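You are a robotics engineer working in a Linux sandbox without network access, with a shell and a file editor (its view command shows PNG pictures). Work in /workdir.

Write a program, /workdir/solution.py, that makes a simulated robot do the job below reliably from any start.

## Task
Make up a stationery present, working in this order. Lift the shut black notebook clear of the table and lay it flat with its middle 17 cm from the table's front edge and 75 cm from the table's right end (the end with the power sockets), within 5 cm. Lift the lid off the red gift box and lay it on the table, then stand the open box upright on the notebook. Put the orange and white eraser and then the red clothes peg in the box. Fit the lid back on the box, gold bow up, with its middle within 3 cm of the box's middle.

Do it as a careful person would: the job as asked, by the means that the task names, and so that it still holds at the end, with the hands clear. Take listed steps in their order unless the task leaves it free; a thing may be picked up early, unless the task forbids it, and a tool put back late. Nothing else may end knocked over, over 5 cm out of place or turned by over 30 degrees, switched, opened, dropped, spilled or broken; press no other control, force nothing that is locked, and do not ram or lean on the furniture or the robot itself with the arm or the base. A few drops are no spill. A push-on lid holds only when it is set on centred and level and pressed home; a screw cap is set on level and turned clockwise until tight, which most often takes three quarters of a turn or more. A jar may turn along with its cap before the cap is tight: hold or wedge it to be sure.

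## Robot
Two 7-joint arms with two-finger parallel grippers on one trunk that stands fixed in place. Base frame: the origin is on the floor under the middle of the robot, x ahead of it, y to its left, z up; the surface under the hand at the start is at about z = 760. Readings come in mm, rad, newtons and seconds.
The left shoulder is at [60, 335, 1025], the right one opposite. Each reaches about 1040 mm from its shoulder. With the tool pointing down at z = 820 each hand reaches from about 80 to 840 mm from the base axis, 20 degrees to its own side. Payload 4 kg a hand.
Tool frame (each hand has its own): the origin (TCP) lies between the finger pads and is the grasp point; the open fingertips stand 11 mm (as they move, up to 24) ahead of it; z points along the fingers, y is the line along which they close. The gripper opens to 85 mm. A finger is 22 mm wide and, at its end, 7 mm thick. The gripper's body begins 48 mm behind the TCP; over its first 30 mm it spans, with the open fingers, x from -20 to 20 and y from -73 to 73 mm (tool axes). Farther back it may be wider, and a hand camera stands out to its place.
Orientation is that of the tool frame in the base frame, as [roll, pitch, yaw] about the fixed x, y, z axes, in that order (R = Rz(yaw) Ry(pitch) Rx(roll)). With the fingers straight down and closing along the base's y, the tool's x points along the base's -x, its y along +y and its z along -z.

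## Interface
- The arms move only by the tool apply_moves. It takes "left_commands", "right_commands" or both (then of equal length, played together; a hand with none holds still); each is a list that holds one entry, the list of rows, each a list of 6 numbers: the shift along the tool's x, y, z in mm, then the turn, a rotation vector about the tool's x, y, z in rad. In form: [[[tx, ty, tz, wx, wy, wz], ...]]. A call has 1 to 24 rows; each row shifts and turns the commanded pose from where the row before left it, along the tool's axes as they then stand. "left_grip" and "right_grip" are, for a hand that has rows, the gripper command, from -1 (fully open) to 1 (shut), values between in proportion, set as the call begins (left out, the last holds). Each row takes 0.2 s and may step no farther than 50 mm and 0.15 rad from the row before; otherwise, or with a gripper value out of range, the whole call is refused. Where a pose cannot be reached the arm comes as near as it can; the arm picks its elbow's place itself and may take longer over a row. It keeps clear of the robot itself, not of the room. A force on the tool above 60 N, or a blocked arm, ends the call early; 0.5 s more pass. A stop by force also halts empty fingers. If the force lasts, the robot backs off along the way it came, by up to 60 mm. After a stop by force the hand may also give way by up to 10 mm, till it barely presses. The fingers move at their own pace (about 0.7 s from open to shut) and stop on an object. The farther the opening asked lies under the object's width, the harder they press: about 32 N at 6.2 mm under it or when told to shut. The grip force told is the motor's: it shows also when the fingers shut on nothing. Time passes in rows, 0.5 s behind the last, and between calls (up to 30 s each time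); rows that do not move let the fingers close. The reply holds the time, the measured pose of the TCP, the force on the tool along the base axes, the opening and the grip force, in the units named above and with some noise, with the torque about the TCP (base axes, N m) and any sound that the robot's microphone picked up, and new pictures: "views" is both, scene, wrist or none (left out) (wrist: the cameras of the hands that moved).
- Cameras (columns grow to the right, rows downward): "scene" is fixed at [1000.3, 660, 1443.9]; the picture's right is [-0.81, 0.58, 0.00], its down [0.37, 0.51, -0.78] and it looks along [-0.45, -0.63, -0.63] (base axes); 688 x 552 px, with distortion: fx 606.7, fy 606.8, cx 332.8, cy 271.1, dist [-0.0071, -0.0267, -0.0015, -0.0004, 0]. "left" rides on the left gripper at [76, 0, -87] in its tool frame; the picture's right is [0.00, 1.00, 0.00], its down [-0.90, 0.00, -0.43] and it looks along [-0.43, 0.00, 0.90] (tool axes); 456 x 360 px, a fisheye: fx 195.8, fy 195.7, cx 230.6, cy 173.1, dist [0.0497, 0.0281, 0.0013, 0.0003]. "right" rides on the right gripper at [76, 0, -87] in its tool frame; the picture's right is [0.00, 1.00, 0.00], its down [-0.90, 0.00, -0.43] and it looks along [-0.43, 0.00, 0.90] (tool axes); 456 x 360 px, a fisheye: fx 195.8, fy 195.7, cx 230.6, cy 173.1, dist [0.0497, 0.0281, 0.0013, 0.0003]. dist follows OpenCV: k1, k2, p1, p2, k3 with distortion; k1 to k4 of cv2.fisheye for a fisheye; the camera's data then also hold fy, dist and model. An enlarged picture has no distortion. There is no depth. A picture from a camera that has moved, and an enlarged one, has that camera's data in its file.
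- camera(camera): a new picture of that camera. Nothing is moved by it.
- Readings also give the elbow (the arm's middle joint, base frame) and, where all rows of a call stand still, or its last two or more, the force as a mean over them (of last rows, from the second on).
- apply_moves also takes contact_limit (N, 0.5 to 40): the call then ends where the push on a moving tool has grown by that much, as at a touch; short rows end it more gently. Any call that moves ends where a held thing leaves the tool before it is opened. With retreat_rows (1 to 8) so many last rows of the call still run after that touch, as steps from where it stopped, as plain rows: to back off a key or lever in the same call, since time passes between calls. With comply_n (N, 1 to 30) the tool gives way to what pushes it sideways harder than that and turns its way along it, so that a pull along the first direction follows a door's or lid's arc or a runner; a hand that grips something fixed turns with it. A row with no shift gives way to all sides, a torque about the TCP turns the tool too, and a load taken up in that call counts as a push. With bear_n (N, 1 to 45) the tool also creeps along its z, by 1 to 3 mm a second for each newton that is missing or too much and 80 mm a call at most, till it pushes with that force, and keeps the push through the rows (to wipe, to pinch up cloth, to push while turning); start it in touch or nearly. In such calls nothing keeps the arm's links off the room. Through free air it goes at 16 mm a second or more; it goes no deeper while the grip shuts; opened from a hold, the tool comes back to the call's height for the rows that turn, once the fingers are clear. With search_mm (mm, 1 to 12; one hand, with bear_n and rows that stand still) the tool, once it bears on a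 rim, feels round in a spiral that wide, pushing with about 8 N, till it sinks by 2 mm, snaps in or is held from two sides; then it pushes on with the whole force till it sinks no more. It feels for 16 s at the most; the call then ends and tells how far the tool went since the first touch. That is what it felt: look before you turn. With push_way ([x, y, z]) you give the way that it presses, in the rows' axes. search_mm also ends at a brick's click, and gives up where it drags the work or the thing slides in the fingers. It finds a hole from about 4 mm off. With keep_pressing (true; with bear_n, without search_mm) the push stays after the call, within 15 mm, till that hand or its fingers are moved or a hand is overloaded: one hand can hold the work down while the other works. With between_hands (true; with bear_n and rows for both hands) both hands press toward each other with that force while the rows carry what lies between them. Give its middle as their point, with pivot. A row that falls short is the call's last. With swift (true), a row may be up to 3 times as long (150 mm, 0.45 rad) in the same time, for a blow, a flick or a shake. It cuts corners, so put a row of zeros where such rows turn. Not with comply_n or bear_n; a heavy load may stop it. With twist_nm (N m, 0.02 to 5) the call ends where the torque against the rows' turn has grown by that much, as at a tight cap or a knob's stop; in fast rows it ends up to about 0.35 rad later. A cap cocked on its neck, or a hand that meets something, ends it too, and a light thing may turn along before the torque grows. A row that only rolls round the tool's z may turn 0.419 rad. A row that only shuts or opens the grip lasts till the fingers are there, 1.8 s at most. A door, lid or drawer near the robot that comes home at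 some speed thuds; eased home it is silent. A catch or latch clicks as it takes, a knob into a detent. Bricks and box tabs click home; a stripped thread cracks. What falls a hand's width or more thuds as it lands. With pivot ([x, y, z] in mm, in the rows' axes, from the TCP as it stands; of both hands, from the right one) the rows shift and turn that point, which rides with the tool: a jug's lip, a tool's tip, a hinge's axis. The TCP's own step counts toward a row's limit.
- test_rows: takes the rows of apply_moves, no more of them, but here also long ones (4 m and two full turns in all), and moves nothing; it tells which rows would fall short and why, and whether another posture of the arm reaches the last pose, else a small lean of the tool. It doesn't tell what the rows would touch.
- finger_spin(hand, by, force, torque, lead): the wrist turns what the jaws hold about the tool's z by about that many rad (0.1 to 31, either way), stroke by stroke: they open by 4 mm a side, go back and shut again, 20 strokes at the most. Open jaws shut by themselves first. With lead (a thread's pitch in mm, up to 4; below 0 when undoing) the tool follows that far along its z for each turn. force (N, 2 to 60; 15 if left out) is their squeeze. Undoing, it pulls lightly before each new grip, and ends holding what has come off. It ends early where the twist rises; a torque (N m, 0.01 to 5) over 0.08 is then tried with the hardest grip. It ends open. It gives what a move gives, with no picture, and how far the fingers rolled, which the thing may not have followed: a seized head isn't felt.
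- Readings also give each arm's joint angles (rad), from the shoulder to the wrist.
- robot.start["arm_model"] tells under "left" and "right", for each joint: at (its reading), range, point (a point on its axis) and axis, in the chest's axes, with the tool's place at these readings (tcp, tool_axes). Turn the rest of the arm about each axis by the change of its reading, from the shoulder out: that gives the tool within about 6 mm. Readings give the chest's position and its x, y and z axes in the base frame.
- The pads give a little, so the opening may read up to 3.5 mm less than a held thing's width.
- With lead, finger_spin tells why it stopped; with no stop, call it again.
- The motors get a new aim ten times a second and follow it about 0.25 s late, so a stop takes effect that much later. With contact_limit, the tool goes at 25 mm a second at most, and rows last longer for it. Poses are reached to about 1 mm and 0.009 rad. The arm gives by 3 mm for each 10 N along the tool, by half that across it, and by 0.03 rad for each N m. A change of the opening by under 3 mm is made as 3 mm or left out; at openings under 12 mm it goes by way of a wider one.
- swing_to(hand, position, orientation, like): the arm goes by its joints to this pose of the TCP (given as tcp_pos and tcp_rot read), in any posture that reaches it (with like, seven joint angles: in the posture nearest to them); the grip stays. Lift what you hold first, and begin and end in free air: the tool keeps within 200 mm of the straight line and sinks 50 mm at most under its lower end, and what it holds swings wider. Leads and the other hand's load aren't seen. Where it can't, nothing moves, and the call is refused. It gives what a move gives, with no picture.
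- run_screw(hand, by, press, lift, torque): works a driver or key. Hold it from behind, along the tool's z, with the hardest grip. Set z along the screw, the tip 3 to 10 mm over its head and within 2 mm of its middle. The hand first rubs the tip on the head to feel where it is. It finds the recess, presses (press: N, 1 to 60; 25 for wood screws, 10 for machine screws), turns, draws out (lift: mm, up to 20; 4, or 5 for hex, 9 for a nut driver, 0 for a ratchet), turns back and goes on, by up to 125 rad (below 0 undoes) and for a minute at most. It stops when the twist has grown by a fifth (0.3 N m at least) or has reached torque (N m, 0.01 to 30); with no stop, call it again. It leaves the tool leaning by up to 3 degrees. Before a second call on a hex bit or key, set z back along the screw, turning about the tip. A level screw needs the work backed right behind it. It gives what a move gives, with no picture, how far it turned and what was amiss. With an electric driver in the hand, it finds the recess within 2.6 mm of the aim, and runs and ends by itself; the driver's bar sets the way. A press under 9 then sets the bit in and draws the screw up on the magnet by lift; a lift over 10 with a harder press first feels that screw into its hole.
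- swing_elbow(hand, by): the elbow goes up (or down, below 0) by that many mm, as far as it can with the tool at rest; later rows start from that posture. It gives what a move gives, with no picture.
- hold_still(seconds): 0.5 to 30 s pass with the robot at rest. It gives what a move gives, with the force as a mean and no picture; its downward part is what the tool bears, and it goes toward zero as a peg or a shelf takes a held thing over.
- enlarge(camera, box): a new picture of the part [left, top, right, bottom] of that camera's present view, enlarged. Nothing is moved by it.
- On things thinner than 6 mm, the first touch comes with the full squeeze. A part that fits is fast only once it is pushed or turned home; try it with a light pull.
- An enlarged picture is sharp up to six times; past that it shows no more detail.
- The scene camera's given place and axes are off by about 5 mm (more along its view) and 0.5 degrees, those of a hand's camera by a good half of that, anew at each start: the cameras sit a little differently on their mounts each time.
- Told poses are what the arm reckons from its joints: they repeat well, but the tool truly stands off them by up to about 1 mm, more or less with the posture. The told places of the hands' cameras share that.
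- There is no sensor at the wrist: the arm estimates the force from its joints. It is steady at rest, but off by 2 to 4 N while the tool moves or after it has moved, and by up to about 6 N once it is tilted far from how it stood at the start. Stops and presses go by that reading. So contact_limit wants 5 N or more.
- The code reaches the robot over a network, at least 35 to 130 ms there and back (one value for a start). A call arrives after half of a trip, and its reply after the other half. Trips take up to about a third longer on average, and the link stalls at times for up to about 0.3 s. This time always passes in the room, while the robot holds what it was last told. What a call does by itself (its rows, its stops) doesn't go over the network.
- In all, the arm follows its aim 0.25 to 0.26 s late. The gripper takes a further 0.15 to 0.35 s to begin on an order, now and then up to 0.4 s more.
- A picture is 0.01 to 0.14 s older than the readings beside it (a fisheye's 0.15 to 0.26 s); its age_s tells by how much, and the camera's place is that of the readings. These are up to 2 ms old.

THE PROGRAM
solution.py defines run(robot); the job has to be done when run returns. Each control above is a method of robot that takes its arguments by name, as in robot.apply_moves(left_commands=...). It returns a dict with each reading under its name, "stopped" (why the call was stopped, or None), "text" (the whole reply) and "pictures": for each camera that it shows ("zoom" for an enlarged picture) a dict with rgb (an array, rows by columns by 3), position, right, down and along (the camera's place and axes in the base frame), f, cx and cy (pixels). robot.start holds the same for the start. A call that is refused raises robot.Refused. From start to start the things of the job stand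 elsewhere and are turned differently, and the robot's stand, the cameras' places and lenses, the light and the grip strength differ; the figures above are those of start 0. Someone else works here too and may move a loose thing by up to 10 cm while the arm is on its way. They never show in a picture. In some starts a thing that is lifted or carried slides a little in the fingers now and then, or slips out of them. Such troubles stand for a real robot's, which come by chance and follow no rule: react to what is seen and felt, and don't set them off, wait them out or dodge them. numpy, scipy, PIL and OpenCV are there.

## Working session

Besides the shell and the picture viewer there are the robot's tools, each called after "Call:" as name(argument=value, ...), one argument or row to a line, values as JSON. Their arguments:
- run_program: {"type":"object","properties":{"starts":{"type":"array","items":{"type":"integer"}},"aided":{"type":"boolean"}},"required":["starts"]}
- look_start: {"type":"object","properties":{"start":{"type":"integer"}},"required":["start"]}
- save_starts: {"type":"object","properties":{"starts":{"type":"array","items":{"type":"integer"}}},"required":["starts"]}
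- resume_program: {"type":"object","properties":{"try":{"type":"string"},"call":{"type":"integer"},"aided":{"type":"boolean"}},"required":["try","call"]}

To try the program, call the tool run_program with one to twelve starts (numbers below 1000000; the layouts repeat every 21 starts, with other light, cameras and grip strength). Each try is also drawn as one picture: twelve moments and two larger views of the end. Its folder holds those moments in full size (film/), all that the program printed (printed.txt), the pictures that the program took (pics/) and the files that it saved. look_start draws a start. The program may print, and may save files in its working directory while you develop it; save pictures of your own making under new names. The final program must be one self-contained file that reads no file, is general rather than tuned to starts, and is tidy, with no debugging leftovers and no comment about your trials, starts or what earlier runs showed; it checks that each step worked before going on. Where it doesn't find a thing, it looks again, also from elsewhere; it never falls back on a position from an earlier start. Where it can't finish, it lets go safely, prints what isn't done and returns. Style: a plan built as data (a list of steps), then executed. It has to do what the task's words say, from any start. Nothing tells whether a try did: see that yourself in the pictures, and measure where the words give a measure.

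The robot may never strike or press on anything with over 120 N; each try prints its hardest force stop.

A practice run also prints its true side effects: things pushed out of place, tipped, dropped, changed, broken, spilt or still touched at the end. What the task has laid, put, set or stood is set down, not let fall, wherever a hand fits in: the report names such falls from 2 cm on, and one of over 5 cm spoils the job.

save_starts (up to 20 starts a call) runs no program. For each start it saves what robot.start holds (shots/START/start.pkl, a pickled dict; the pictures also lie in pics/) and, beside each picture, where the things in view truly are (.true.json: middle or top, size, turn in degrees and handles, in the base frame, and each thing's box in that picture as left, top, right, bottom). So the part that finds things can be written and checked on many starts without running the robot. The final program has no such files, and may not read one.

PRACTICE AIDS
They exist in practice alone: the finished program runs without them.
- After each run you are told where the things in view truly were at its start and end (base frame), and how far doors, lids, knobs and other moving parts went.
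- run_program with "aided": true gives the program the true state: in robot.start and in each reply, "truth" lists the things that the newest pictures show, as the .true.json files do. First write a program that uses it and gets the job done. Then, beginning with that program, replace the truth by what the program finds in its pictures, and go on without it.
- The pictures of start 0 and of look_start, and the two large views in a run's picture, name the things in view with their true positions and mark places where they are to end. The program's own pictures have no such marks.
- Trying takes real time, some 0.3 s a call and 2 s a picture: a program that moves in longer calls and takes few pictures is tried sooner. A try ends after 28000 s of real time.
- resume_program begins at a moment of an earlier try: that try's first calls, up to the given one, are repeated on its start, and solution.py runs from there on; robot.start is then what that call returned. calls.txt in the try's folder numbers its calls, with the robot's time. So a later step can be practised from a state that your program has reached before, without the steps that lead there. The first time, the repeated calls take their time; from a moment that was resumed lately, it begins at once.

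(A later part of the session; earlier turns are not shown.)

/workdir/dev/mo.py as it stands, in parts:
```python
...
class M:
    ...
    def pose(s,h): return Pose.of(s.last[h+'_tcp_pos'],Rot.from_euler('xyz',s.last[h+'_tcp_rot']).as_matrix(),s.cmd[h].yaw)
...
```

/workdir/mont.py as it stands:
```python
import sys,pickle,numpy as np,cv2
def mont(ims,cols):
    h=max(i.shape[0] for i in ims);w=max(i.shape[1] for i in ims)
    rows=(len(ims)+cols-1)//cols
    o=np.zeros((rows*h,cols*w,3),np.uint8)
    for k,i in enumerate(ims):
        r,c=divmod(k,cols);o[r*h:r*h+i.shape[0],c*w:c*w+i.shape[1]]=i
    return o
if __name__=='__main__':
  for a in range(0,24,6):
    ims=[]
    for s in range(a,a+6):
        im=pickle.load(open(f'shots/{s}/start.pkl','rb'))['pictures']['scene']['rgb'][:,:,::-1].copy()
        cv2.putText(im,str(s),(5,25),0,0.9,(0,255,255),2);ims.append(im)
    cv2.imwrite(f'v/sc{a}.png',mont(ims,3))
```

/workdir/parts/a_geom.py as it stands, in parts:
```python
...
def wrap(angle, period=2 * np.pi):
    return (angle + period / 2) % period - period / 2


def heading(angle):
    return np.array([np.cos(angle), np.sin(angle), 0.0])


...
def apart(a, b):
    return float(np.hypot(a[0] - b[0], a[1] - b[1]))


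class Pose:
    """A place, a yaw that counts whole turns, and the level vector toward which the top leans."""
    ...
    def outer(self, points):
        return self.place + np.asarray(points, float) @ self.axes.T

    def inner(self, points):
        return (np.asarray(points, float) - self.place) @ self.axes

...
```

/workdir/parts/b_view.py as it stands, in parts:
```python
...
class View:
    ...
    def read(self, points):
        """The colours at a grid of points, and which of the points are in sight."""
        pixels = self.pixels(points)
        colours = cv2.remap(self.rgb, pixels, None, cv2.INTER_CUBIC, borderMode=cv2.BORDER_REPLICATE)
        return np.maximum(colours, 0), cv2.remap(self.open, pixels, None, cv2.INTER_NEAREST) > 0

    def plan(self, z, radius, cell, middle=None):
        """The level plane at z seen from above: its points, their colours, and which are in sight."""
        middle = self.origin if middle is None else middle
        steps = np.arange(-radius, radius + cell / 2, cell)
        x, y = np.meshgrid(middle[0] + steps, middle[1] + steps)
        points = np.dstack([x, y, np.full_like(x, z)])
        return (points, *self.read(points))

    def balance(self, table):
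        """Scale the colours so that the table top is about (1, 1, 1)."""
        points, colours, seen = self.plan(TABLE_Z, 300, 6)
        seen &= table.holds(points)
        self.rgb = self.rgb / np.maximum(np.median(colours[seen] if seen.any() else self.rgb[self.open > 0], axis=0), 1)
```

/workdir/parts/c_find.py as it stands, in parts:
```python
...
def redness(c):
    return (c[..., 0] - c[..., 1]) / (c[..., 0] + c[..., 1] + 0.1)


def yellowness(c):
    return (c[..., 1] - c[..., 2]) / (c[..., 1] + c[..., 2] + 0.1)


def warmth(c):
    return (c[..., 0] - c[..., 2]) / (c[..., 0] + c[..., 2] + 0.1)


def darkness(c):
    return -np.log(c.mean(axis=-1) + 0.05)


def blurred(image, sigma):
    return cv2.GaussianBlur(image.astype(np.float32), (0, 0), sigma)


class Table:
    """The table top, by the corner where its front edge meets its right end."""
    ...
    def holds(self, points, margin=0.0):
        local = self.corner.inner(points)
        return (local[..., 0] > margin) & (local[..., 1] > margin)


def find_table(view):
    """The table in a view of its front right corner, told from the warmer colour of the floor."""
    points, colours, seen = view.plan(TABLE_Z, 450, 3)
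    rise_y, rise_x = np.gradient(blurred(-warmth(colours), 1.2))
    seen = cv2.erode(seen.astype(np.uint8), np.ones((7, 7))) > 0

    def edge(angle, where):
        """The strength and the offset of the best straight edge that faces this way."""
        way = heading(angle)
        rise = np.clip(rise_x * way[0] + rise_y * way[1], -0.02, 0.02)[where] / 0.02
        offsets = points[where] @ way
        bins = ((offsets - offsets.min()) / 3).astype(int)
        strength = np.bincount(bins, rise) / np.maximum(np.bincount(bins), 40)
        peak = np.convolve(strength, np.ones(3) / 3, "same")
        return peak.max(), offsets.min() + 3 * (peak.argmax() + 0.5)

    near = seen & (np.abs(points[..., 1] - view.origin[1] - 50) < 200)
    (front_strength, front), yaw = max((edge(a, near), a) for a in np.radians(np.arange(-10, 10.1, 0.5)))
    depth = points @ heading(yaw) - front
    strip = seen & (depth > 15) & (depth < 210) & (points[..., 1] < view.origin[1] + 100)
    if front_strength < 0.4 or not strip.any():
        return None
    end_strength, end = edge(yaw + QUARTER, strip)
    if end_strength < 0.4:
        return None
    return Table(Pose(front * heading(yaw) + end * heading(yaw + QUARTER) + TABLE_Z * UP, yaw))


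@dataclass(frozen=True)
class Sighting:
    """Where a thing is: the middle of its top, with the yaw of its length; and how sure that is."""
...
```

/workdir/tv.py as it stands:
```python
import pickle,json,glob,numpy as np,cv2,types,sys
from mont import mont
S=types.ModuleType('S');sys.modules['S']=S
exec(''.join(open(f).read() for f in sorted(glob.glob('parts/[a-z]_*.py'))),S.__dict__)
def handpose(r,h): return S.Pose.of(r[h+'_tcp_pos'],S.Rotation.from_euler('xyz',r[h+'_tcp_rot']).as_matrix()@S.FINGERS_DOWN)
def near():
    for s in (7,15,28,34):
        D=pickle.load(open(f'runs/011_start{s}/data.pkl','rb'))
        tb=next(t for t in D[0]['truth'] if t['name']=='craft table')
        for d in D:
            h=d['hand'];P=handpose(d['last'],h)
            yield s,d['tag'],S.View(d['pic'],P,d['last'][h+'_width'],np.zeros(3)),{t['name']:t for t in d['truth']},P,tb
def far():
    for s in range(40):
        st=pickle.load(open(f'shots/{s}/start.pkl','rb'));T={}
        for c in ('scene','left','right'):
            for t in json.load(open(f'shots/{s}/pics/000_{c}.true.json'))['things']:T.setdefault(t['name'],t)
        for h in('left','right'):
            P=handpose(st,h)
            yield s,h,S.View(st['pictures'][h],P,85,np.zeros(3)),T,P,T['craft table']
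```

```bash
cd /workdir && python3 - <<'E'
s=open('parts/c_find.py').read()
a=s.index('def find_table');b=s.index('@dataclass(frozen=True)\nclass Sighting')
s=s[:a]+'''def find_table(views):
    """The table in views along its front edge, told from the warmer colour of the floor."""
    samples = []
    for view in views:
        points, colours, seen = view.plan(TABLE_Z, 390, 3)
        rises = np.gradient(blurred(-warmth(colours), 1.2))[::-1]
        seen = cv2.erode(seen.astype(np.uint8), np.ones((7, 7))) > 0
        samples.append(np.dstack([points[..., :2], *rises])[seen])
    samples = np.vstack(samples)

    def edge(angle, chosen):
        """The strength and the offset of the best straight edge that faces this way."""
        way = heading(angle)[:2]
        offsets = chosen[:, :2] @ way
        bins = ((offsets - offsets.min()) / 3).astype(int)
        strength = np.bincount(bins, np.tanh(chosen[:, 2:] @ way / 0.04)) / np.maximum(np.bincount(bins), 40)
        return strength.max(), offsets.min() + 3 * (strength.argmax() + 0.5)

    (front_strength, front), yaw = max((edge(a, samples), a) for a in np.radians(np.arange(-10, 10.1, 0.25)))
    depth = samples[:, :2] @ heading(yaw)[:2] - front
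    strip = samples[(depth > 15) & (depth < 210) & (samples[:, 1] < min(view.origin[1] for view in views))]
    if front_strength < 0.25 or len(strip) == 0:
        return None
    end_strength, end = edge(yaw + QUARTER, strip)
    if end_strength < 0.4:
        return None
    return Table(Pose(front * heading(yaw) + end * heading(yaw + QUARTER) + TABLE_Z * UP, yaw))


'''+s[b:]
s+='''

def patches(points, mask, least_area):
    """The patches of a mask on a plan: middle and axis, length, width, and how well they fill that."""
    cell = points[0, 1, 0] - points[0, 0, 0]
    count, labels, stats, _ = cv2.connectedComponentsWithStats(mask.astype(np.uint8))
    for label in range(1, count):
        area = stats[label, cv2.CC_STAT_AREA] * cell ** 2
        if least_area < area < 8 * least_area:
            members = points[labels == label]
            axis = np.linalg.eigh(np.cov(members[:, :2].T))[1][:, 1]
            frame = Pose(members.mean(axis=0), np.arctan2(axis[1], axis[0]))
            low, high = np.percentile(frame.inner(members), [1, 99], axis=0)
            length, width = (high - low)[:2] + cell
            yield Pose(frame.outer((low + high) / 2), frame.yaw), length, width, area / (length * width)


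def mean_over(view, pose, quality, xs, ys):
    """The mean of a quality over a rectangle given in a pose's axes."""
    x, y = np.meshgrid(np.linspace(*xs, 8), np.linspace(*ys, 8))
    return float(quality(view.read(pose.outer(np.dstack([x, y, 0 * x])))[0]).mean())


def likeness(value, low, high, slack):
    """1 between low and high, and less the farther outside."""
    return float(np.exp(-0.5 * (max(low - value, value - high, 0) / slack) ** 2))


def find_erasers(view, z, table, middle, radius):
    """Orange sleeves with a white end; the yaw points to that end."""
    points, colours, seen = view.plan(z, radius + 35, 1.0, middle)
    colours = blurred(colours, 1.0)
    orange = (redness(colours) > 0.16) & (yellowness(colours) > 0.17) & seen & table.holds(points)
    orange = cv2.morphologyEx(orange.astype(np.uint8), cv2.MORPH_CLOSE, np.ones((3, 3)))
    for sleeve, length, width, fill in patches(points, orange, 300):
        ends = [Pose(sleeve.place, sleeve.yaw + flip) for flip in (0, np.pi)]
        white = [mean_over(view, end, lambda c: c[..., 2], (25, 37), (-6, 6)) for end in ends]
        end = ends[int(np.argmax(white))]
        beside = [mean_over(view, end, lambda c: np.abs(warmth(c)), (-20, 40), ys) for ys in ((-28, -20), (20, 28))]
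        score = (likeness(length, 38, 47, 5) * likeness(width, 13, 30, 4) * likeness(fill, 0.85, 2, 0.12)
                 * likeness(max(white) / (min(white) + 0.05), 1.1, 9, 0.15) * likeness(min(beside), 0, 0.08, 0.08)
                 * likeness(mean_over(view, end, lambda c: np.abs(warmth(c)), (27, 37), (-6, 6)), 0, 0.1, 0.08))
        yield Sighting(Pose(end.outer([11, 0, 0]), end.yaw), score)


def find_pegs(view, z, table, middle, radius):
    """Slim red things of a peg's length; the yaw points to the jaws, away from the forked tail."""
    points, colours, seen = view.plan(z, radius + 40, 1.0, middle)
    colours = blurred(colours, 1.0)
    red = (redness(colours) > 0.18) & (yellowness(colours) < 0.17) & seen & table.holds(points)
    red = cv2.morphologyEx(red.astype(np.uint8), cv2.MORPH_CLOSE, np.ones((5, 5)))
    for body, length, width, _ in patches(points, red, 300):
        ends = [Pose(body.place, body.yaw + flip) for flip in (0, np.pi)]
        jaws = max(ends, key=lambda end: mean_over(view, end, redness, (20, 32), (-1.5, 1.5)))
        beside = [mean_over(view, jaws, lambda c: np.abs(warmth(c)), (-35, 35), ys) for ys in ((-22, -15), (15, 22))]
        score = likeness(length, 64, 78, 6) * likeness(width, 8, 19, 3) * likeness(min(beside), 0, 0.08, 0.08)
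        yield Sighting(jaws, score)
'''
open('parts/c_find.py','w').write(s)
E
cat > t2.py <<'E'
from tv import *
import time,itertools
def TB(tb): return S.Table(S.Pose([tb['centre'][0]-430,tb['centre'][1]-820,760]))
V={}
for s,tag,v,T,P,tb in near():
    if tag[0]=='s':V.setdefault(s,[tb]).append(v)
for s,(tb,*vs) in V.items():
    t=S.find_table(vs);print(s,'table',t and (np.round(t.corner.place-TB(tb).corner.place,1),t.corner.yaw))
R={'eraser':[[],[],0],'clothes peg':[[],[],0]}
for s,tag,v,T,P,tb in itertools.chain(near(),far()):
    v.balance(TB(tb))
    for n,f,z in(('eraser',S.find_erasers,771),('clothes peg',S.find_pegs,767)):
        if n not in T:continue
        c=np.array([*T[n]['centre'][:2],z]);vis=v.read(c+np.array([[[35,35,0],[-35,35,0],[35,-35,0],[-35,-35,0.]]]))[1].all() and S.apart(c,v.origin)<350
        hit=False
        for a in f(v,z,TB(tb),v.origin,350):
            d=S.apart(a.pose.place,c)
            if d<30:
                hit=True;R[n][0].append(round(a.score,2));e=np.degrees(S.wrap(a.pose.yaw-np.radians(T[n]['yaw'])))
                if tag in('er','peg') or d>10 or a.score<.5 or 10<abs(S.wrap(e,180)):print(s,tag,n,'%.2f'%a.score,np.round(a.pose.place-c,1),'%.0f'%e)
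                R[n].append(round(e))
            elif a.score>.1:R[n][1].append(round(a.score,2));print('  false',s,tag,n,'%.2f'%a.score,np.round(a.pose.place-tb['centre'])[:2])
        if vis and not hit:print('  MISS',s,tag,n,c,np.round(v.origin))
for n in R:print(n,sorted(R[n][0]),sorted(R[n][1]),R[n][3:])
E
time python3 t2.py
```

```text
7 table (array([-3.6,  2.8,  0. ]), -0.004363323129985824)
15 table (array([-1.2, -1.1,  0. ]), 0.0)
28 table (array([-3.4, -2.9,  0. ]), -0.004363323129985824)
34 table (array([0.1, 5.1, 0. ]), -0.004363323129985824)
7 sL clothes peg 0.26 [-3.  1.  0.] -0
  false 7 sR1 eraser 0.18 [118. -68.]
  false 7 er eraser 0.11 [104. -65.]
7 er eraser 0.90 [-2.  2.  0.] -0
7 peg clothes peg 1.00 [-2.  -2.1  0. ] -0
  false 7 cal eraser 0.21 [110. -67.]
7 cal eraser 0.03 [ 5.6 17.   0. ] 43
7 box eraser 0.18 [ 9.7 10.   0. ] 55
15 sL clothes peg 0.01 [-10.4   9.1   0. ] -179
  MISS 15 sR1 eraser [ 674. -283.  771.] [ 521. -203. 1116.]
15 er eraser 0.94 [-0.9 -2.2  0. ] -1
15 peg clothes peg 0.97 [-4.7 -2.8  0. ] 0
15 cal eraser 0.78 [1.3 4.5 0. ] -14
15 pre clothes peg 0.17 [ 2.8 -9.7  0. ] 2
28 sL clothes peg 0.17 [-3.3  1.4  0. ] -0
  false 28 sR1 eraser 0.28 [122. -68.]
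  false 28 er eraser 0.12 [110. -71.]
28 er eraser 0.93 [-0.1 -2.8  0. ] -0
  false 28 er eraser 0.15 [175.  35.]
28 peg clothes peg 1.00 [-3.7 -3.4  0. ] 0
  false 28 cal eraser 0.14 [ 96. -59.]
28 cal eraser 0.05 [ 0.3 19.   0. ] 44
28 box eraser 0.17 [3.2 9.9 0. ] 45
34 nb eraser 0.15 [-11.7 -22.1   0. ] -151
  false 34 er eraser 0.99 [  16. -261.]
34 er eraser 0.64 [0.7 1.4 0. ] 0
34 peg clothes peg 0.99 [ 4.6 -0.1  0. ] -0
34 pre clothes peg 0.28 [10.2 -3.5  0. ] -176
34 heldbox clothes peg 0.00 [-3.6 14.9  0. ] 9
0 left clothes peg 0.73 [ -3.1 -10.    0. ] 0
0 right eraser 0.32 [-9.2 -0.3  0. ] -14
1 right eraser 0.41 [-0.7  2.7  0. ] 3
3 left eraser 0.73 [ -3.8 -14.6   0. ] -160
4 right eraser 0.41 [-6.3  2.9  0. ] -2
5 right clothes peg 0.43 [-2.3 -5.   0. ] 1
8 right eraser 0.40 [-3.5  0.3  0. ] -6
9 right eraser 0.37 [-8.1  0.4  0. ] 6
11 left clothes peg 0.55 [-9.2 -6.1  0. ] -0
  MISS 11 right eraser [ 688. -173.  771.] [ 394. -272. 1155.]
  false 11 right clothes peg 0.30 [-220.  194.]
12 left clothes peg 0.34 [ -0.2 -14.2   0. ] -0
13 left eraser 0.16 [ -9.5 -17.2   0. ] -128
13 right eraser 0.30 [-10.5   4.6   0. ] -4
16 right eraser 0.20 [-4.1  2.   0. ] 4
17 right eraser 0.20 [-0.4 -3.   0. ] 5
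18 right eraser 0.52 [-13.6  20.6   0. ] 161
19 left eraser 0.39 [13.8 -7.4  0. ] 147
20 left clothes peg 0.06 [4.8 5.5 0. ] 0
21 left clothes peg 0.12 [-10.7 -11.2   0. ] -1
21 right eraser 0.30 [-6.  -4.7  0. ] -12
22 left eraser 0.42 [ -8.  -15.7   0. ] -154
23 left clothes peg 0.20 [-7.1 -8.6  0. ] 1
24 left clothes peg 0.26 [-8.  -5.3  0. ] 0
25 left clothes peg 0.98 [ -2.3 -10.9   0. ] -0
26 left clothes peg 0.41 [2.1 2.  0. ] -1
28 right eraser 0.12 [-7.6 21.4  0. ] 157
  MISS 30 right eraser [ 638. -300.  771.] [ 339. -197. 1194.]
31 left eraser 0.43 [-7.7 -1.2  0. ] -5
32 left eraser 0.80 [ -8.1 -22.6   0. ] -165
32 left clothes peg 0.66 [-8.7 -5.2  0. ] 1
33 left clothes peg 0.56 [ -7.2 -10.5   0. ] 0
33 right eraser 0.29 [-9.  -5.2  0. ] -6
34 left eraser 0.75 [ -9.8 -21.1   0. ] -165
34 right eraser 0.23 [-7.4 -1.1  0. ] -0
35 left eraser 0.29 [-5.3  8.8  0. ] 26
35 right eraser 0.57 [-10.9   1.2   0. ] -4
36 left eraser 0.05 [6.2 6.7 0. ] 64
36 right eraser 0.42 [-10.4  -4.8   0. ] 1
  false 38 left clothes peg 1.00 [-205.   72.]
  MISS 38 right eraser [ 696. -227.  771.] [ 370. -108. 1148.]
39 left clothes peg 1.00 [-3.9  9.8  0. ] 0
eraser [0.03, 0.05, 0.05, 0.12, 0.15, 0.16, 0.17, 0.18, 0.2, 0.2, 0.23, 0.29, 0.29, 0.3, 0.3, 0.32, 0.37, 0.39, 0.4, 0.41, 0.41, 0.42, 0.42, 0.43, 0.51, 0.52, 0.54, 0.57, 0.57, 0.61, 0.61, 0.63, 0.64, 0.64, 0.64, 0.65, 0.66, 0.69, 0.73, 0.75, 0.78, 0.8, 0.82, 0.83, 0.83, 0.88, 0.9, 0.93, 0.94, 0.94, 0.97, 0.97, 0.99] [0.11, 0.12, 0.14, 0.15, 0.18, 0.21, 0.28, 0.99] [0, 43, 1, 3, 3, 55, -1, -14, 0, 44, 1, 3, 2, 45, -1, -151, 0, 6, -14, 3, -160, 2, -9, -2, 7, -6, 6, 6, -128, -4, 3, 4, 5, 161, 147, -12, -154, 0, 2, -3, 9, 157, -5, -9, -165, -6, -165, 0, 26, -4, 64, 1, 5]
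clothes peg [0.0, 0.01, 0.06, 0.12, 0.17, 0.17, 0.2, 0.26, 0.26, 0.28, 0.34, 0.41, 0.43, 0.54, 0.55, 0.56, 0.56, 0.6, 0.63, 0.66, 0.66, 0.68, 0.7, 0.73, 0.74, 0.78, 0.82, 0.82, 0.83, 0.83, 0.84, 0.88, 0.89, 0.89, 0.92, 0.93, 0.93, 0.93, 0.93, 0.93, 0.95, 0.96, 0.96, 0.97, 0.98, 0.98, 0.98, 0.98, 0.99, 0.99, 0.99, 0.99, 1.0, 1.0, 1.0, 1.0, 1.0, 1.0, 1.0, 1.0, 1.0, 1.0, 1.0, 1.0, 1.0, 1.0, 1.0, 1.0, 1.0, 1.0, 1.0, 1.0] [0.3, 1.0] [0, 0, 1, -179, 0, 1, 1, 2, 1, 0, 179, 1, 0, 0, 1, 1, 0, 0, 0, -176, 0, 9, -1, 0, 0, 0, 1, 1, 1, -1, 1, 1, 1, 0, 1, 1, 0, 0, 0, 0, 1, 0, 0, 0, 0, 2, 0, 2, 0, 1, 0, -1, 0, 1, 0, 0, -1, 1, 1, 0, 0, 0, 1, 1, 0, 0, -1, 0, 0, 1, 0, 0]
real	0m20.703s
user	0m18.131s
sys	0m3.283s
```

```bash
cd /workdir && cat > t3.py <<'E'
from tv import *
import time,itertools
def TB(tb): return S.Table(S.Pose([tb['centre'][0]-430,tb['centre'][1]-820,760]))
want={(15,'sR1'):'eraser',(34,'er'):(16,-261),(11,'right'):'eraser',(30,'right'):'eraser',(38,'right'):'eraser',(16,'right'):'eraser',(13,'left'):'eraser',(28,'sR1'):(122,-68),(7,'sL'):'clothes peg',(15,'sL'):'clothes peg',(20,'left'):'clothes peg',(21,'left'):'clothes peg',(38,'left'):(-205,72),(11,'left'):'clothes peg',(23,'left'):'clothes peg'}
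ims=[]
for s,tag,v,T,P,tb in itertools.chain(near(),far()):
    if (s,tag) in want:
        w=want[s,tag];c=T[w]['centre'] if isinstance(w,str) else np.array(tb['centre'][:2])+w
        v.balance(TB(tb));p,col,seen=v.plan(770,60,.5,c);im=(col[:,:,::-1]*140).clip(0,255).astype(np.uint8)
        col=S.blurred(col,2);r,y=S.redness(col),S.yellowness(col)
        m=(r>.18)&(y<.17) if w=='clothes peg' else (r>.16)&(y>.17)
        cv2.drawContours(im,cv2.findContours((m&seen).astype(np.uint8),0,1)[0],-1,(255,255,0),1)
        cv2.putText(im,'%d %s %.2f %.2f'%(s,tag,r[100:140,100:140].max(),y[100:140,100:140].max()),(3,15),0,.5,(0,255,255),1);ims.append(im)
cv2.imwrite('v/a.png',mont(ims,5))
E
python3 t3.py
```

```text
(no output)
```

View /workdir/v/a.png

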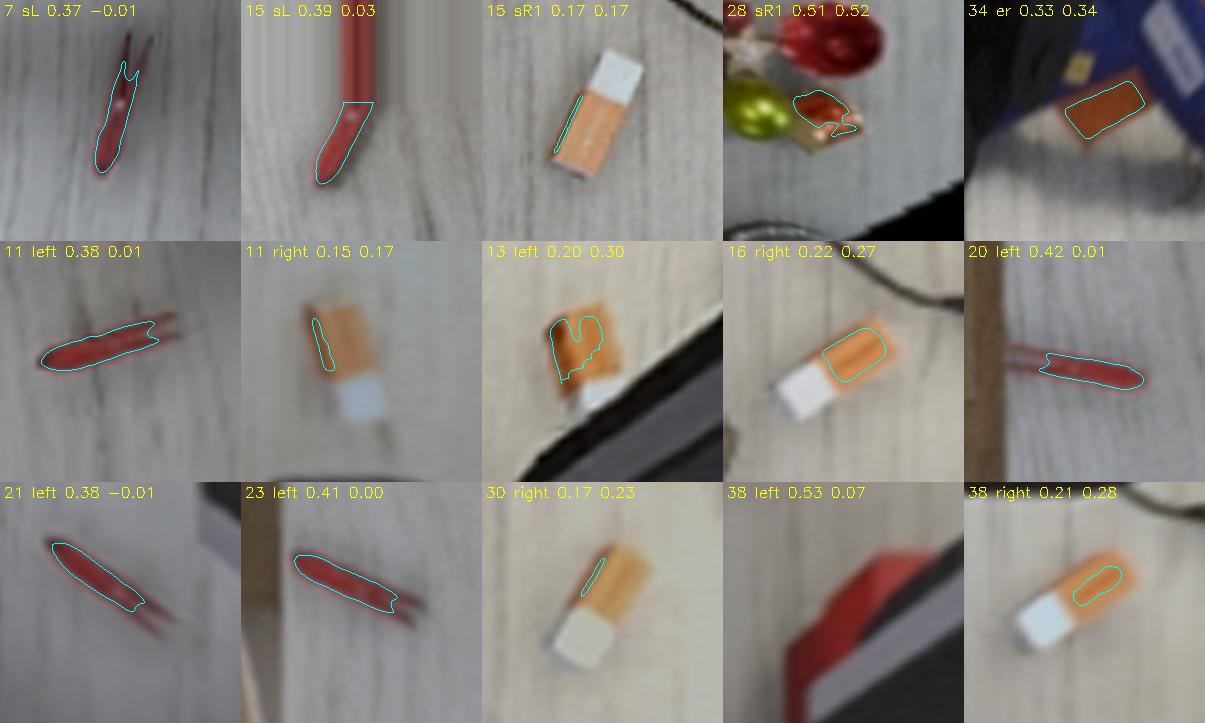

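```bash
cd /workdir && python3 - <<'E'
s=open('parts/c_find.py').read()
a=s.index('def patches')
s=s[:a]+'''def orange(colours, level):
    return (redness(colours) > level) & (yellowness(colours) > np.maximum(0.9 * level, 0.5 * redness(colours)))


def red(colours, level):
    return (redness(colours) > level) & (yellowness(colours) < 0.5 * redness(colours))


def patches(view, colour, z, table, middle, radius):
    """The patches of a colour on the plane at z: middle and axis, length, width, and how they fill that."""
    points, colours, seen = view.plan(z, radius + 40, 1.0, middle)
    colours, seen = blurred(colours, 1.0), seen & table.holds(points, -30)
    for level in (0.07, 0.11, 0.17):
        mask = cv2.morphologyEx((colour(colours, level) & seen).astype(np.uint8), cv2.MORPH_CLOSE, np.ones((4, 4)))
        _, labels, stats, _ = cv2.connectedComponentsWithStats(mask)
        areas = stats[:, cv2.CC_STAT_AREA]
        for label in np.flatnonzero((areas > 250) & (areas < 2000)):
            members = points[labels == label]
            axis = np.linalg.eigh(np.cov(members[:, :2].T))[1][:, 1]
            frame = Pose(members.mean(axis=0), np.arctan2(axis[1], axis[0]))
            low, high = np.percentile(frame.inner(members), [0.5, 99.5], axis=0)
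            length, width = (high - low)[:2] + 1
            yield Pose(frame.outer((low + high) / 2), frame.yaw), length, width, areas[label] / (length * width)


def colour_of(view, pose, xs, ys):
    """The mean colour of a rectangle given in a pose's axes."""
    x, y = np.meshgrid(np.linspace(*xs, 8), np.linspace(*ys, 8))
    return view.read(pose.outer(np.dstack([x, y, 0 * x])))[0].mean(axis=(0, 1))


def plain_around(view, pose, half_length, half_width):
    """The share of an oval round a place that shows nothing coloured or black."""
    angles = np.linspace(0, 2 * np.pi, 48, endpoint=False)
    colours, _ = view.read(pose.outer(np.dstack([half_length * np.cos(angles), half_width * np.sin(angles), 0 * angles])))
    return float(np.mean((np.abs(warmth(colours)) < 0.14) & (darkness(colours) < 1.0)))


def likeness(value, low, high, slack):
    """1 between low and high, and less the farther outside."""
    return float(np.exp(-0.5 * (max(low - value, value - high, 0) / slack) ** 2))


def find_erasers(view, z, table, middle, radius):
    """Orange sleeves with a white end; the yaw points to that end."""
    for sleeve, length, width, fill in patches(view, orange, z, table, middle, radius):
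        ends = [Pose(sleeve.place, sleeve.yaw + flip) for flip in (0, np.pi)]
        bare, other = (colour_of(view, end, (25, 37), (-6, 6)) for end in ends)
        if other[2] > bare[2]:
            ends, bare, other = ends[::-1], other, bare
        eraser = Pose(ends[0].outer([11, 0, 0]), ends[0].yaw)
        yield Sighting(eraser, likeness(length, 38, 47, 5) * likeness(width, 13, 30, 4) * likeness(fill, 0.8, 2, 0.12)
                       * likeness(bare[2] / (other[2] + 0.01), 1.1, np.inf, 0.2) * likeness(warmth(bare), -0.15, 0.1, 0.08)
                       * likeness(plain_around(view, eraser, 46, 26), 0.75, 1, 0.12))


def find_pegs(view, z, table, middle, radius):
    """Slim red things of a peg's length; the yaw points to the jaws, away from the forked tail."""
    for body, length, width, _ in patches(view, red, z, table, middle, radius):
        ends = [Pose(body.place, body.yaw + flip) for flip in (0, np.pi)]
        peg = max(ends, key=lambda end: redness(colour_of(view, end, (20, 32), (-1.5, 1.5))))
        yield Sighting(peg, likeness(length, 66, 79, 7) * likeness(width, 8, 20, 3)
                       * likeness(plain_around(view, peg, 48, 20), 0.75, 1, 0.12))
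'''
open('parts/c_find.py','w').write(s)
E
cat > t2.py <<'E'
from tv import *
import time,itertools
def TB(tb): return S.Table(S.Pose([tb['centre'][0]-430,tb['centre'][1]-820,760]))
R={'eraser':[[],[]],'clothes peg':[[],[]]}
for s,tag,v,T,P,tb in itertools.chain(near(),far()):
    v.balance(TB(tb))
    for n,f,z in(('eraser',S.find_erasers,771),('clothes peg',S.find_pegs,767)):
        if n not in T:continue
        c=np.array([*T[n]['centre'][:2],z]);vis=v.read(c+np.array([[[35,35,0],[-35,35,0],[35,-35,0],[-35,-35,0.]]]))[1].all() and S.apart(c,v.origin)<350
        A=sorted(f(v,z,TB(tb),v.origin,350),key=lambda a:-a.score)
        good=[a for a in A if S.apart(a.pose.place,c)<30];bad=[a for a in A if a not in good and a.score>.1]
        if good and (vis or tag in('er','peg')):
            a=good[0];R[n][0].append(round(a.score,2));e=np.degrees(S.wrap(a.pose.yaw-np.radians(T[n]['yaw'])))
            if tag in('er','peg') or a.score<.6 or 10<abs(e):print(s,tag,n,'%.2f'%a.score,np.round(a.pose.place-c,1),'%.0f'%e)
        for a in bad[:1]:print('  false',s,tag,n,'%.2f'%a.score,np.round(a.pose.place-tb['centre'])[:2])
        if vis and not good:print('  MISS',s,tag,n,c,np.round(v.origin))
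for n in R:print(n,len(R[n][0]),sorted(R[n][0])[:15])
E
time python3 t2.py
```

```text
  false 7 sL eraser 0.46 [-129.  627.]
  false 7 sR1 eraser 0.69 [119. -66.]
7 er eraser 1.00 [-1.2  2.7  0. ] -1
  false 7 er eraser 0.30 [103. -64.]
7 peg clothes peg 1.00 [-0.8 -1.6  0. ] -0
  false 7 cal eraser 0.37 [121. -85.]
  false 7 box clothes peg 0.19 [-76. 288.]
  false 15 sR1 eraser 0.24 [-440.   -9.]
  false 15 sR1 clothes peg 0.18 [  52. -109.]
15 er eraser 1.00 [ 0.1 -1.3  0. ] -1
15 peg clothes peg 1.00 [-3.2 -2.6  0. ] 0
  false 15 cal eraser 0.50 [117. -80.]
15 heldbox clothes peg 1.00 [ 0.  -1.5  0. ] -179
15 lidtable clothes peg 1.00 [1.  0.2 0. ] -180
  false 15 box eraser 0.17 [141.  43.]
  false 28 sL eraser 0.27 [-132.  626.]
  false 28 sR1 eraser 0.87 [122. -65.]
28 er eraser 1.00 [ 0.7 -2.2  0. ] -1
  false 28 er eraser 0.31 [109. -70.]
28 peg clothes peg 1.00 [-2.6 -2.8  0. ] -0
  false 28 cal eraser 0.40 [108. -76.]
  false 28 box clothes peg 0.18 [-79. 286.]
  false 34 sR1 eraser 0.19 [113. -67.]
  false 34 nb eraser 0.13 [  29. -254.]
34 er eraser 0.92 [2.  2.2 0. ] -1
  false 34 er eraser 0.25 [119. -76.]
  false 34 er clothes peg 0.57 [  55. -104.]
  false 34 peg eraser 0.75 [-433.   66.]
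34 peg clothes peg 1.00 [4.7 2.1 0. ] -0
  false 34 cal eraser 0.61 [122. -87.]
  false 34 heldbox eraser 0.13 [185. -23.]
  false 34 box clothes peg 0.12 [-77. 287.]
  false 2 left eraser 0.12 [-109. -164.]
  false 2 right eraser 0.26 [-451.  144.]
  false 6 left eraser 0.36 [-448.  648.]
  false 7 left eraser 0.41 [-133.  628.]
  false 9 left eraser 0.20 [-133.  630.]
11 right eraser 0.99 [-6.9 -0.4  0. ] -13
  false 15 left eraser 0.34 [-177. -199.]
  false 23 left eraser 0.68 [-114. -157.]
  false 25 left eraser 0.38 [-130.  620.]
  false 25 right eraser 0.38 [-454.   60.]
  false 27 left eraser 0.15 [-123.  636.]
  false 28 left eraser 0.33 [-133.  621.]
  false 30 left eraser 0.41 [-453.  370.]
  false 33 left eraser 0.92 [-448.  651.]
  false 35 left eraser 0.20 [   6. -119.]
  false 38 left eraser 0.10 [-129.  629.]
  false 38 left clothes peg 0.38 [-205.   74.]
eraser 27 [0.62, 0.87, 0.9, 0.92, 0.93, 0.94, 0.94, 0.96, 0.96, 0.96, 0.98, 0.99, 0.99, 1.0, 1.0]
clothes peg 53 [1.0, 1.0, 1.0, 1.0, 1.0, 1.0, 1.0, 1.0, 1.0, 1.0, 1.0, 1.0, 1.0, 1.0, 1.0]
real	0m22.916s
user	0m23.061s
sys	0m2.803s
```

```bash
cd /workdir && cat > t4.py <<'E'
from tv import *
import time,itertools
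def TB(tb): return S.Table(S.Pose([tb['centre'][0]-430,tb['centre'][1]-820,760]))
def grid(v,pose,xs,ys):
    x,y=np.meshgrid(np.linspace(*xs,16),np.linspace(*ys,8));return v.read(pose.outer(np.dstack([x,y,0*x])))[0]
O=[]
for s,tag,v,T,P,tb in itertools.chain(near(),far()):
    v.balance(TB(tb))
    for n,f,z in(('eraser',S.find_erasers,771),('clothes peg',S.find_pegs,767)):
        if n not in T:continue
        c=np.array([*T[n]['centre'][:2],z])
        A=sorted(f(v,z,TB(tb),v.origin,350),key=lambda a:-a.score)
        good=[a for a in A if S.apart(a.pose.place,c)<30 and a.score>.5];bad=[a for a in A if S.apart(a.pose.place,c)>=30 and a.score>.3]
        for k,a in [('T',a) for a in good[:1]]+[('F',a) for a in bad[:1]]:
            g=grid(v,a.pose,(-26,4),(-7,7)) if n=='eraser' else grid(v,a.pose,(5,28),(-2.5,2.5))
            r,y,d=S.redness(g),S.yellowness(g),S.darkness(g)
            O.append((n,k,a.score,r.mean(),y.mean(),r.std()/r.mean(),y.std()/abs(y.mean()),d.mean(),d.std()))
for n in('eraser','clothes peg'):
    t=np.array([o[2:] for o in O if o[:2]==(n,'T')]);print(n,'score r y rs ys d ds');print(np.round(np.percentile(t,[0,5,50,95,100],axis=0),2))
    print(np.round([o[2:] for o in O if o[:2]==(n,'F')],2))
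E
python3 t4.py
```

```text
eraser score r y rs ys d ds
[[ 0.6   0.11  0.12  0.05  0.07 -0.13  0.03]
 [ 0.71  0.12  0.16  0.05  0.09 -0.09  0.04]
 [ 0.96  0.21  0.23  0.1   0.15  0.03  0.09]
 [ 1.    0.26  0.31  0.27  0.32  0.18  0.21]
 [ 1.    0.27  0.35  0.36  0.43  0.44  0.34]]
[[ 0.46  0.11  0.39  0.3   0.36  0.65  0.43]
 [ 0.69  0.31  0.28  0.45  0.56  0.55  0.36]
 [ 0.3   0.28  0.31  0.56  0.56  0.39  0.35]
 [ 0.37  0.25  0.25  0.52  0.36  0.36  0.19]
 [ 0.5   0.2   0.22  0.52  0.41  0.28  0.18]
 [ 0.87  0.31  0.27  0.44  0.54  0.56  0.35]
 [ 0.31  0.28  0.27  0.5   0.52  0.4   0.33]
 [ 0.4   0.23  0.25  0.55  0.44  0.33  0.22]
 [ 0.75  0.07  0.09  0.26  0.31  0.14  0.08]
 [ 0.61  0.18  0.22  0.66  0.54  0.19  0.2 ]
 [ 0.36  0.08  0.09  0.09  0.14  0.12  0.04]
 [ 0.41  0.11  0.39  0.34  0.44  0.68  0.32]
 [ 0.34  0.12  0.11  0.47  0.59 -0.15  0.07]
 [ 0.68  0.17  0.18  0.3   0.38  0.28  0.18]
 [ 0.38  0.11  0.32  0.26  0.43  0.7   0.18]
 [ 0.38  0.07  0.07  0.17  0.12  0.13  0.07]
 [ 0.33  0.1   0.38  0.26  0.38  0.74  0.25]
 [ 0.41  0.08  0.1   0.08  0.1   0.63  0.13]
 [ 0.92  0.08  0.09  0.05  0.06  0.27  0.03]]
clothes peg score r y rs ys d ds
[[ 5.200e-01  1.900e-01 -7.000e-02  5.000e-02  1.000e-01  2.000e-02
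   3.000e-02]
 [ 9.900e-01  2.300e-01 -4.000e-02  5.000e-02  1.500e-01  2.500e-01
   4.000e-02]
 [ 1.000e+00  4.000e-01 -2.000e-02  9.000e-02  4.900e-01  5.900e-01
   6.000e-02]
 [ 1.000e+00  4.500e-01  1.000e-02  2.100e-01  1.282e+01  8.100e-01
   2.400e-01]
 [ 1.000e+00  4.500e-01  1.000e-02  3.700e-01  5.090e+01  9.400e-01
   3.100e-01]]
[[ 0.57  0.25 -0.    0.64  7.43  0.53  0.24]
 [ 0.38  0.49  0.05  0.09  0.2   0.7   0.1 ]]
```

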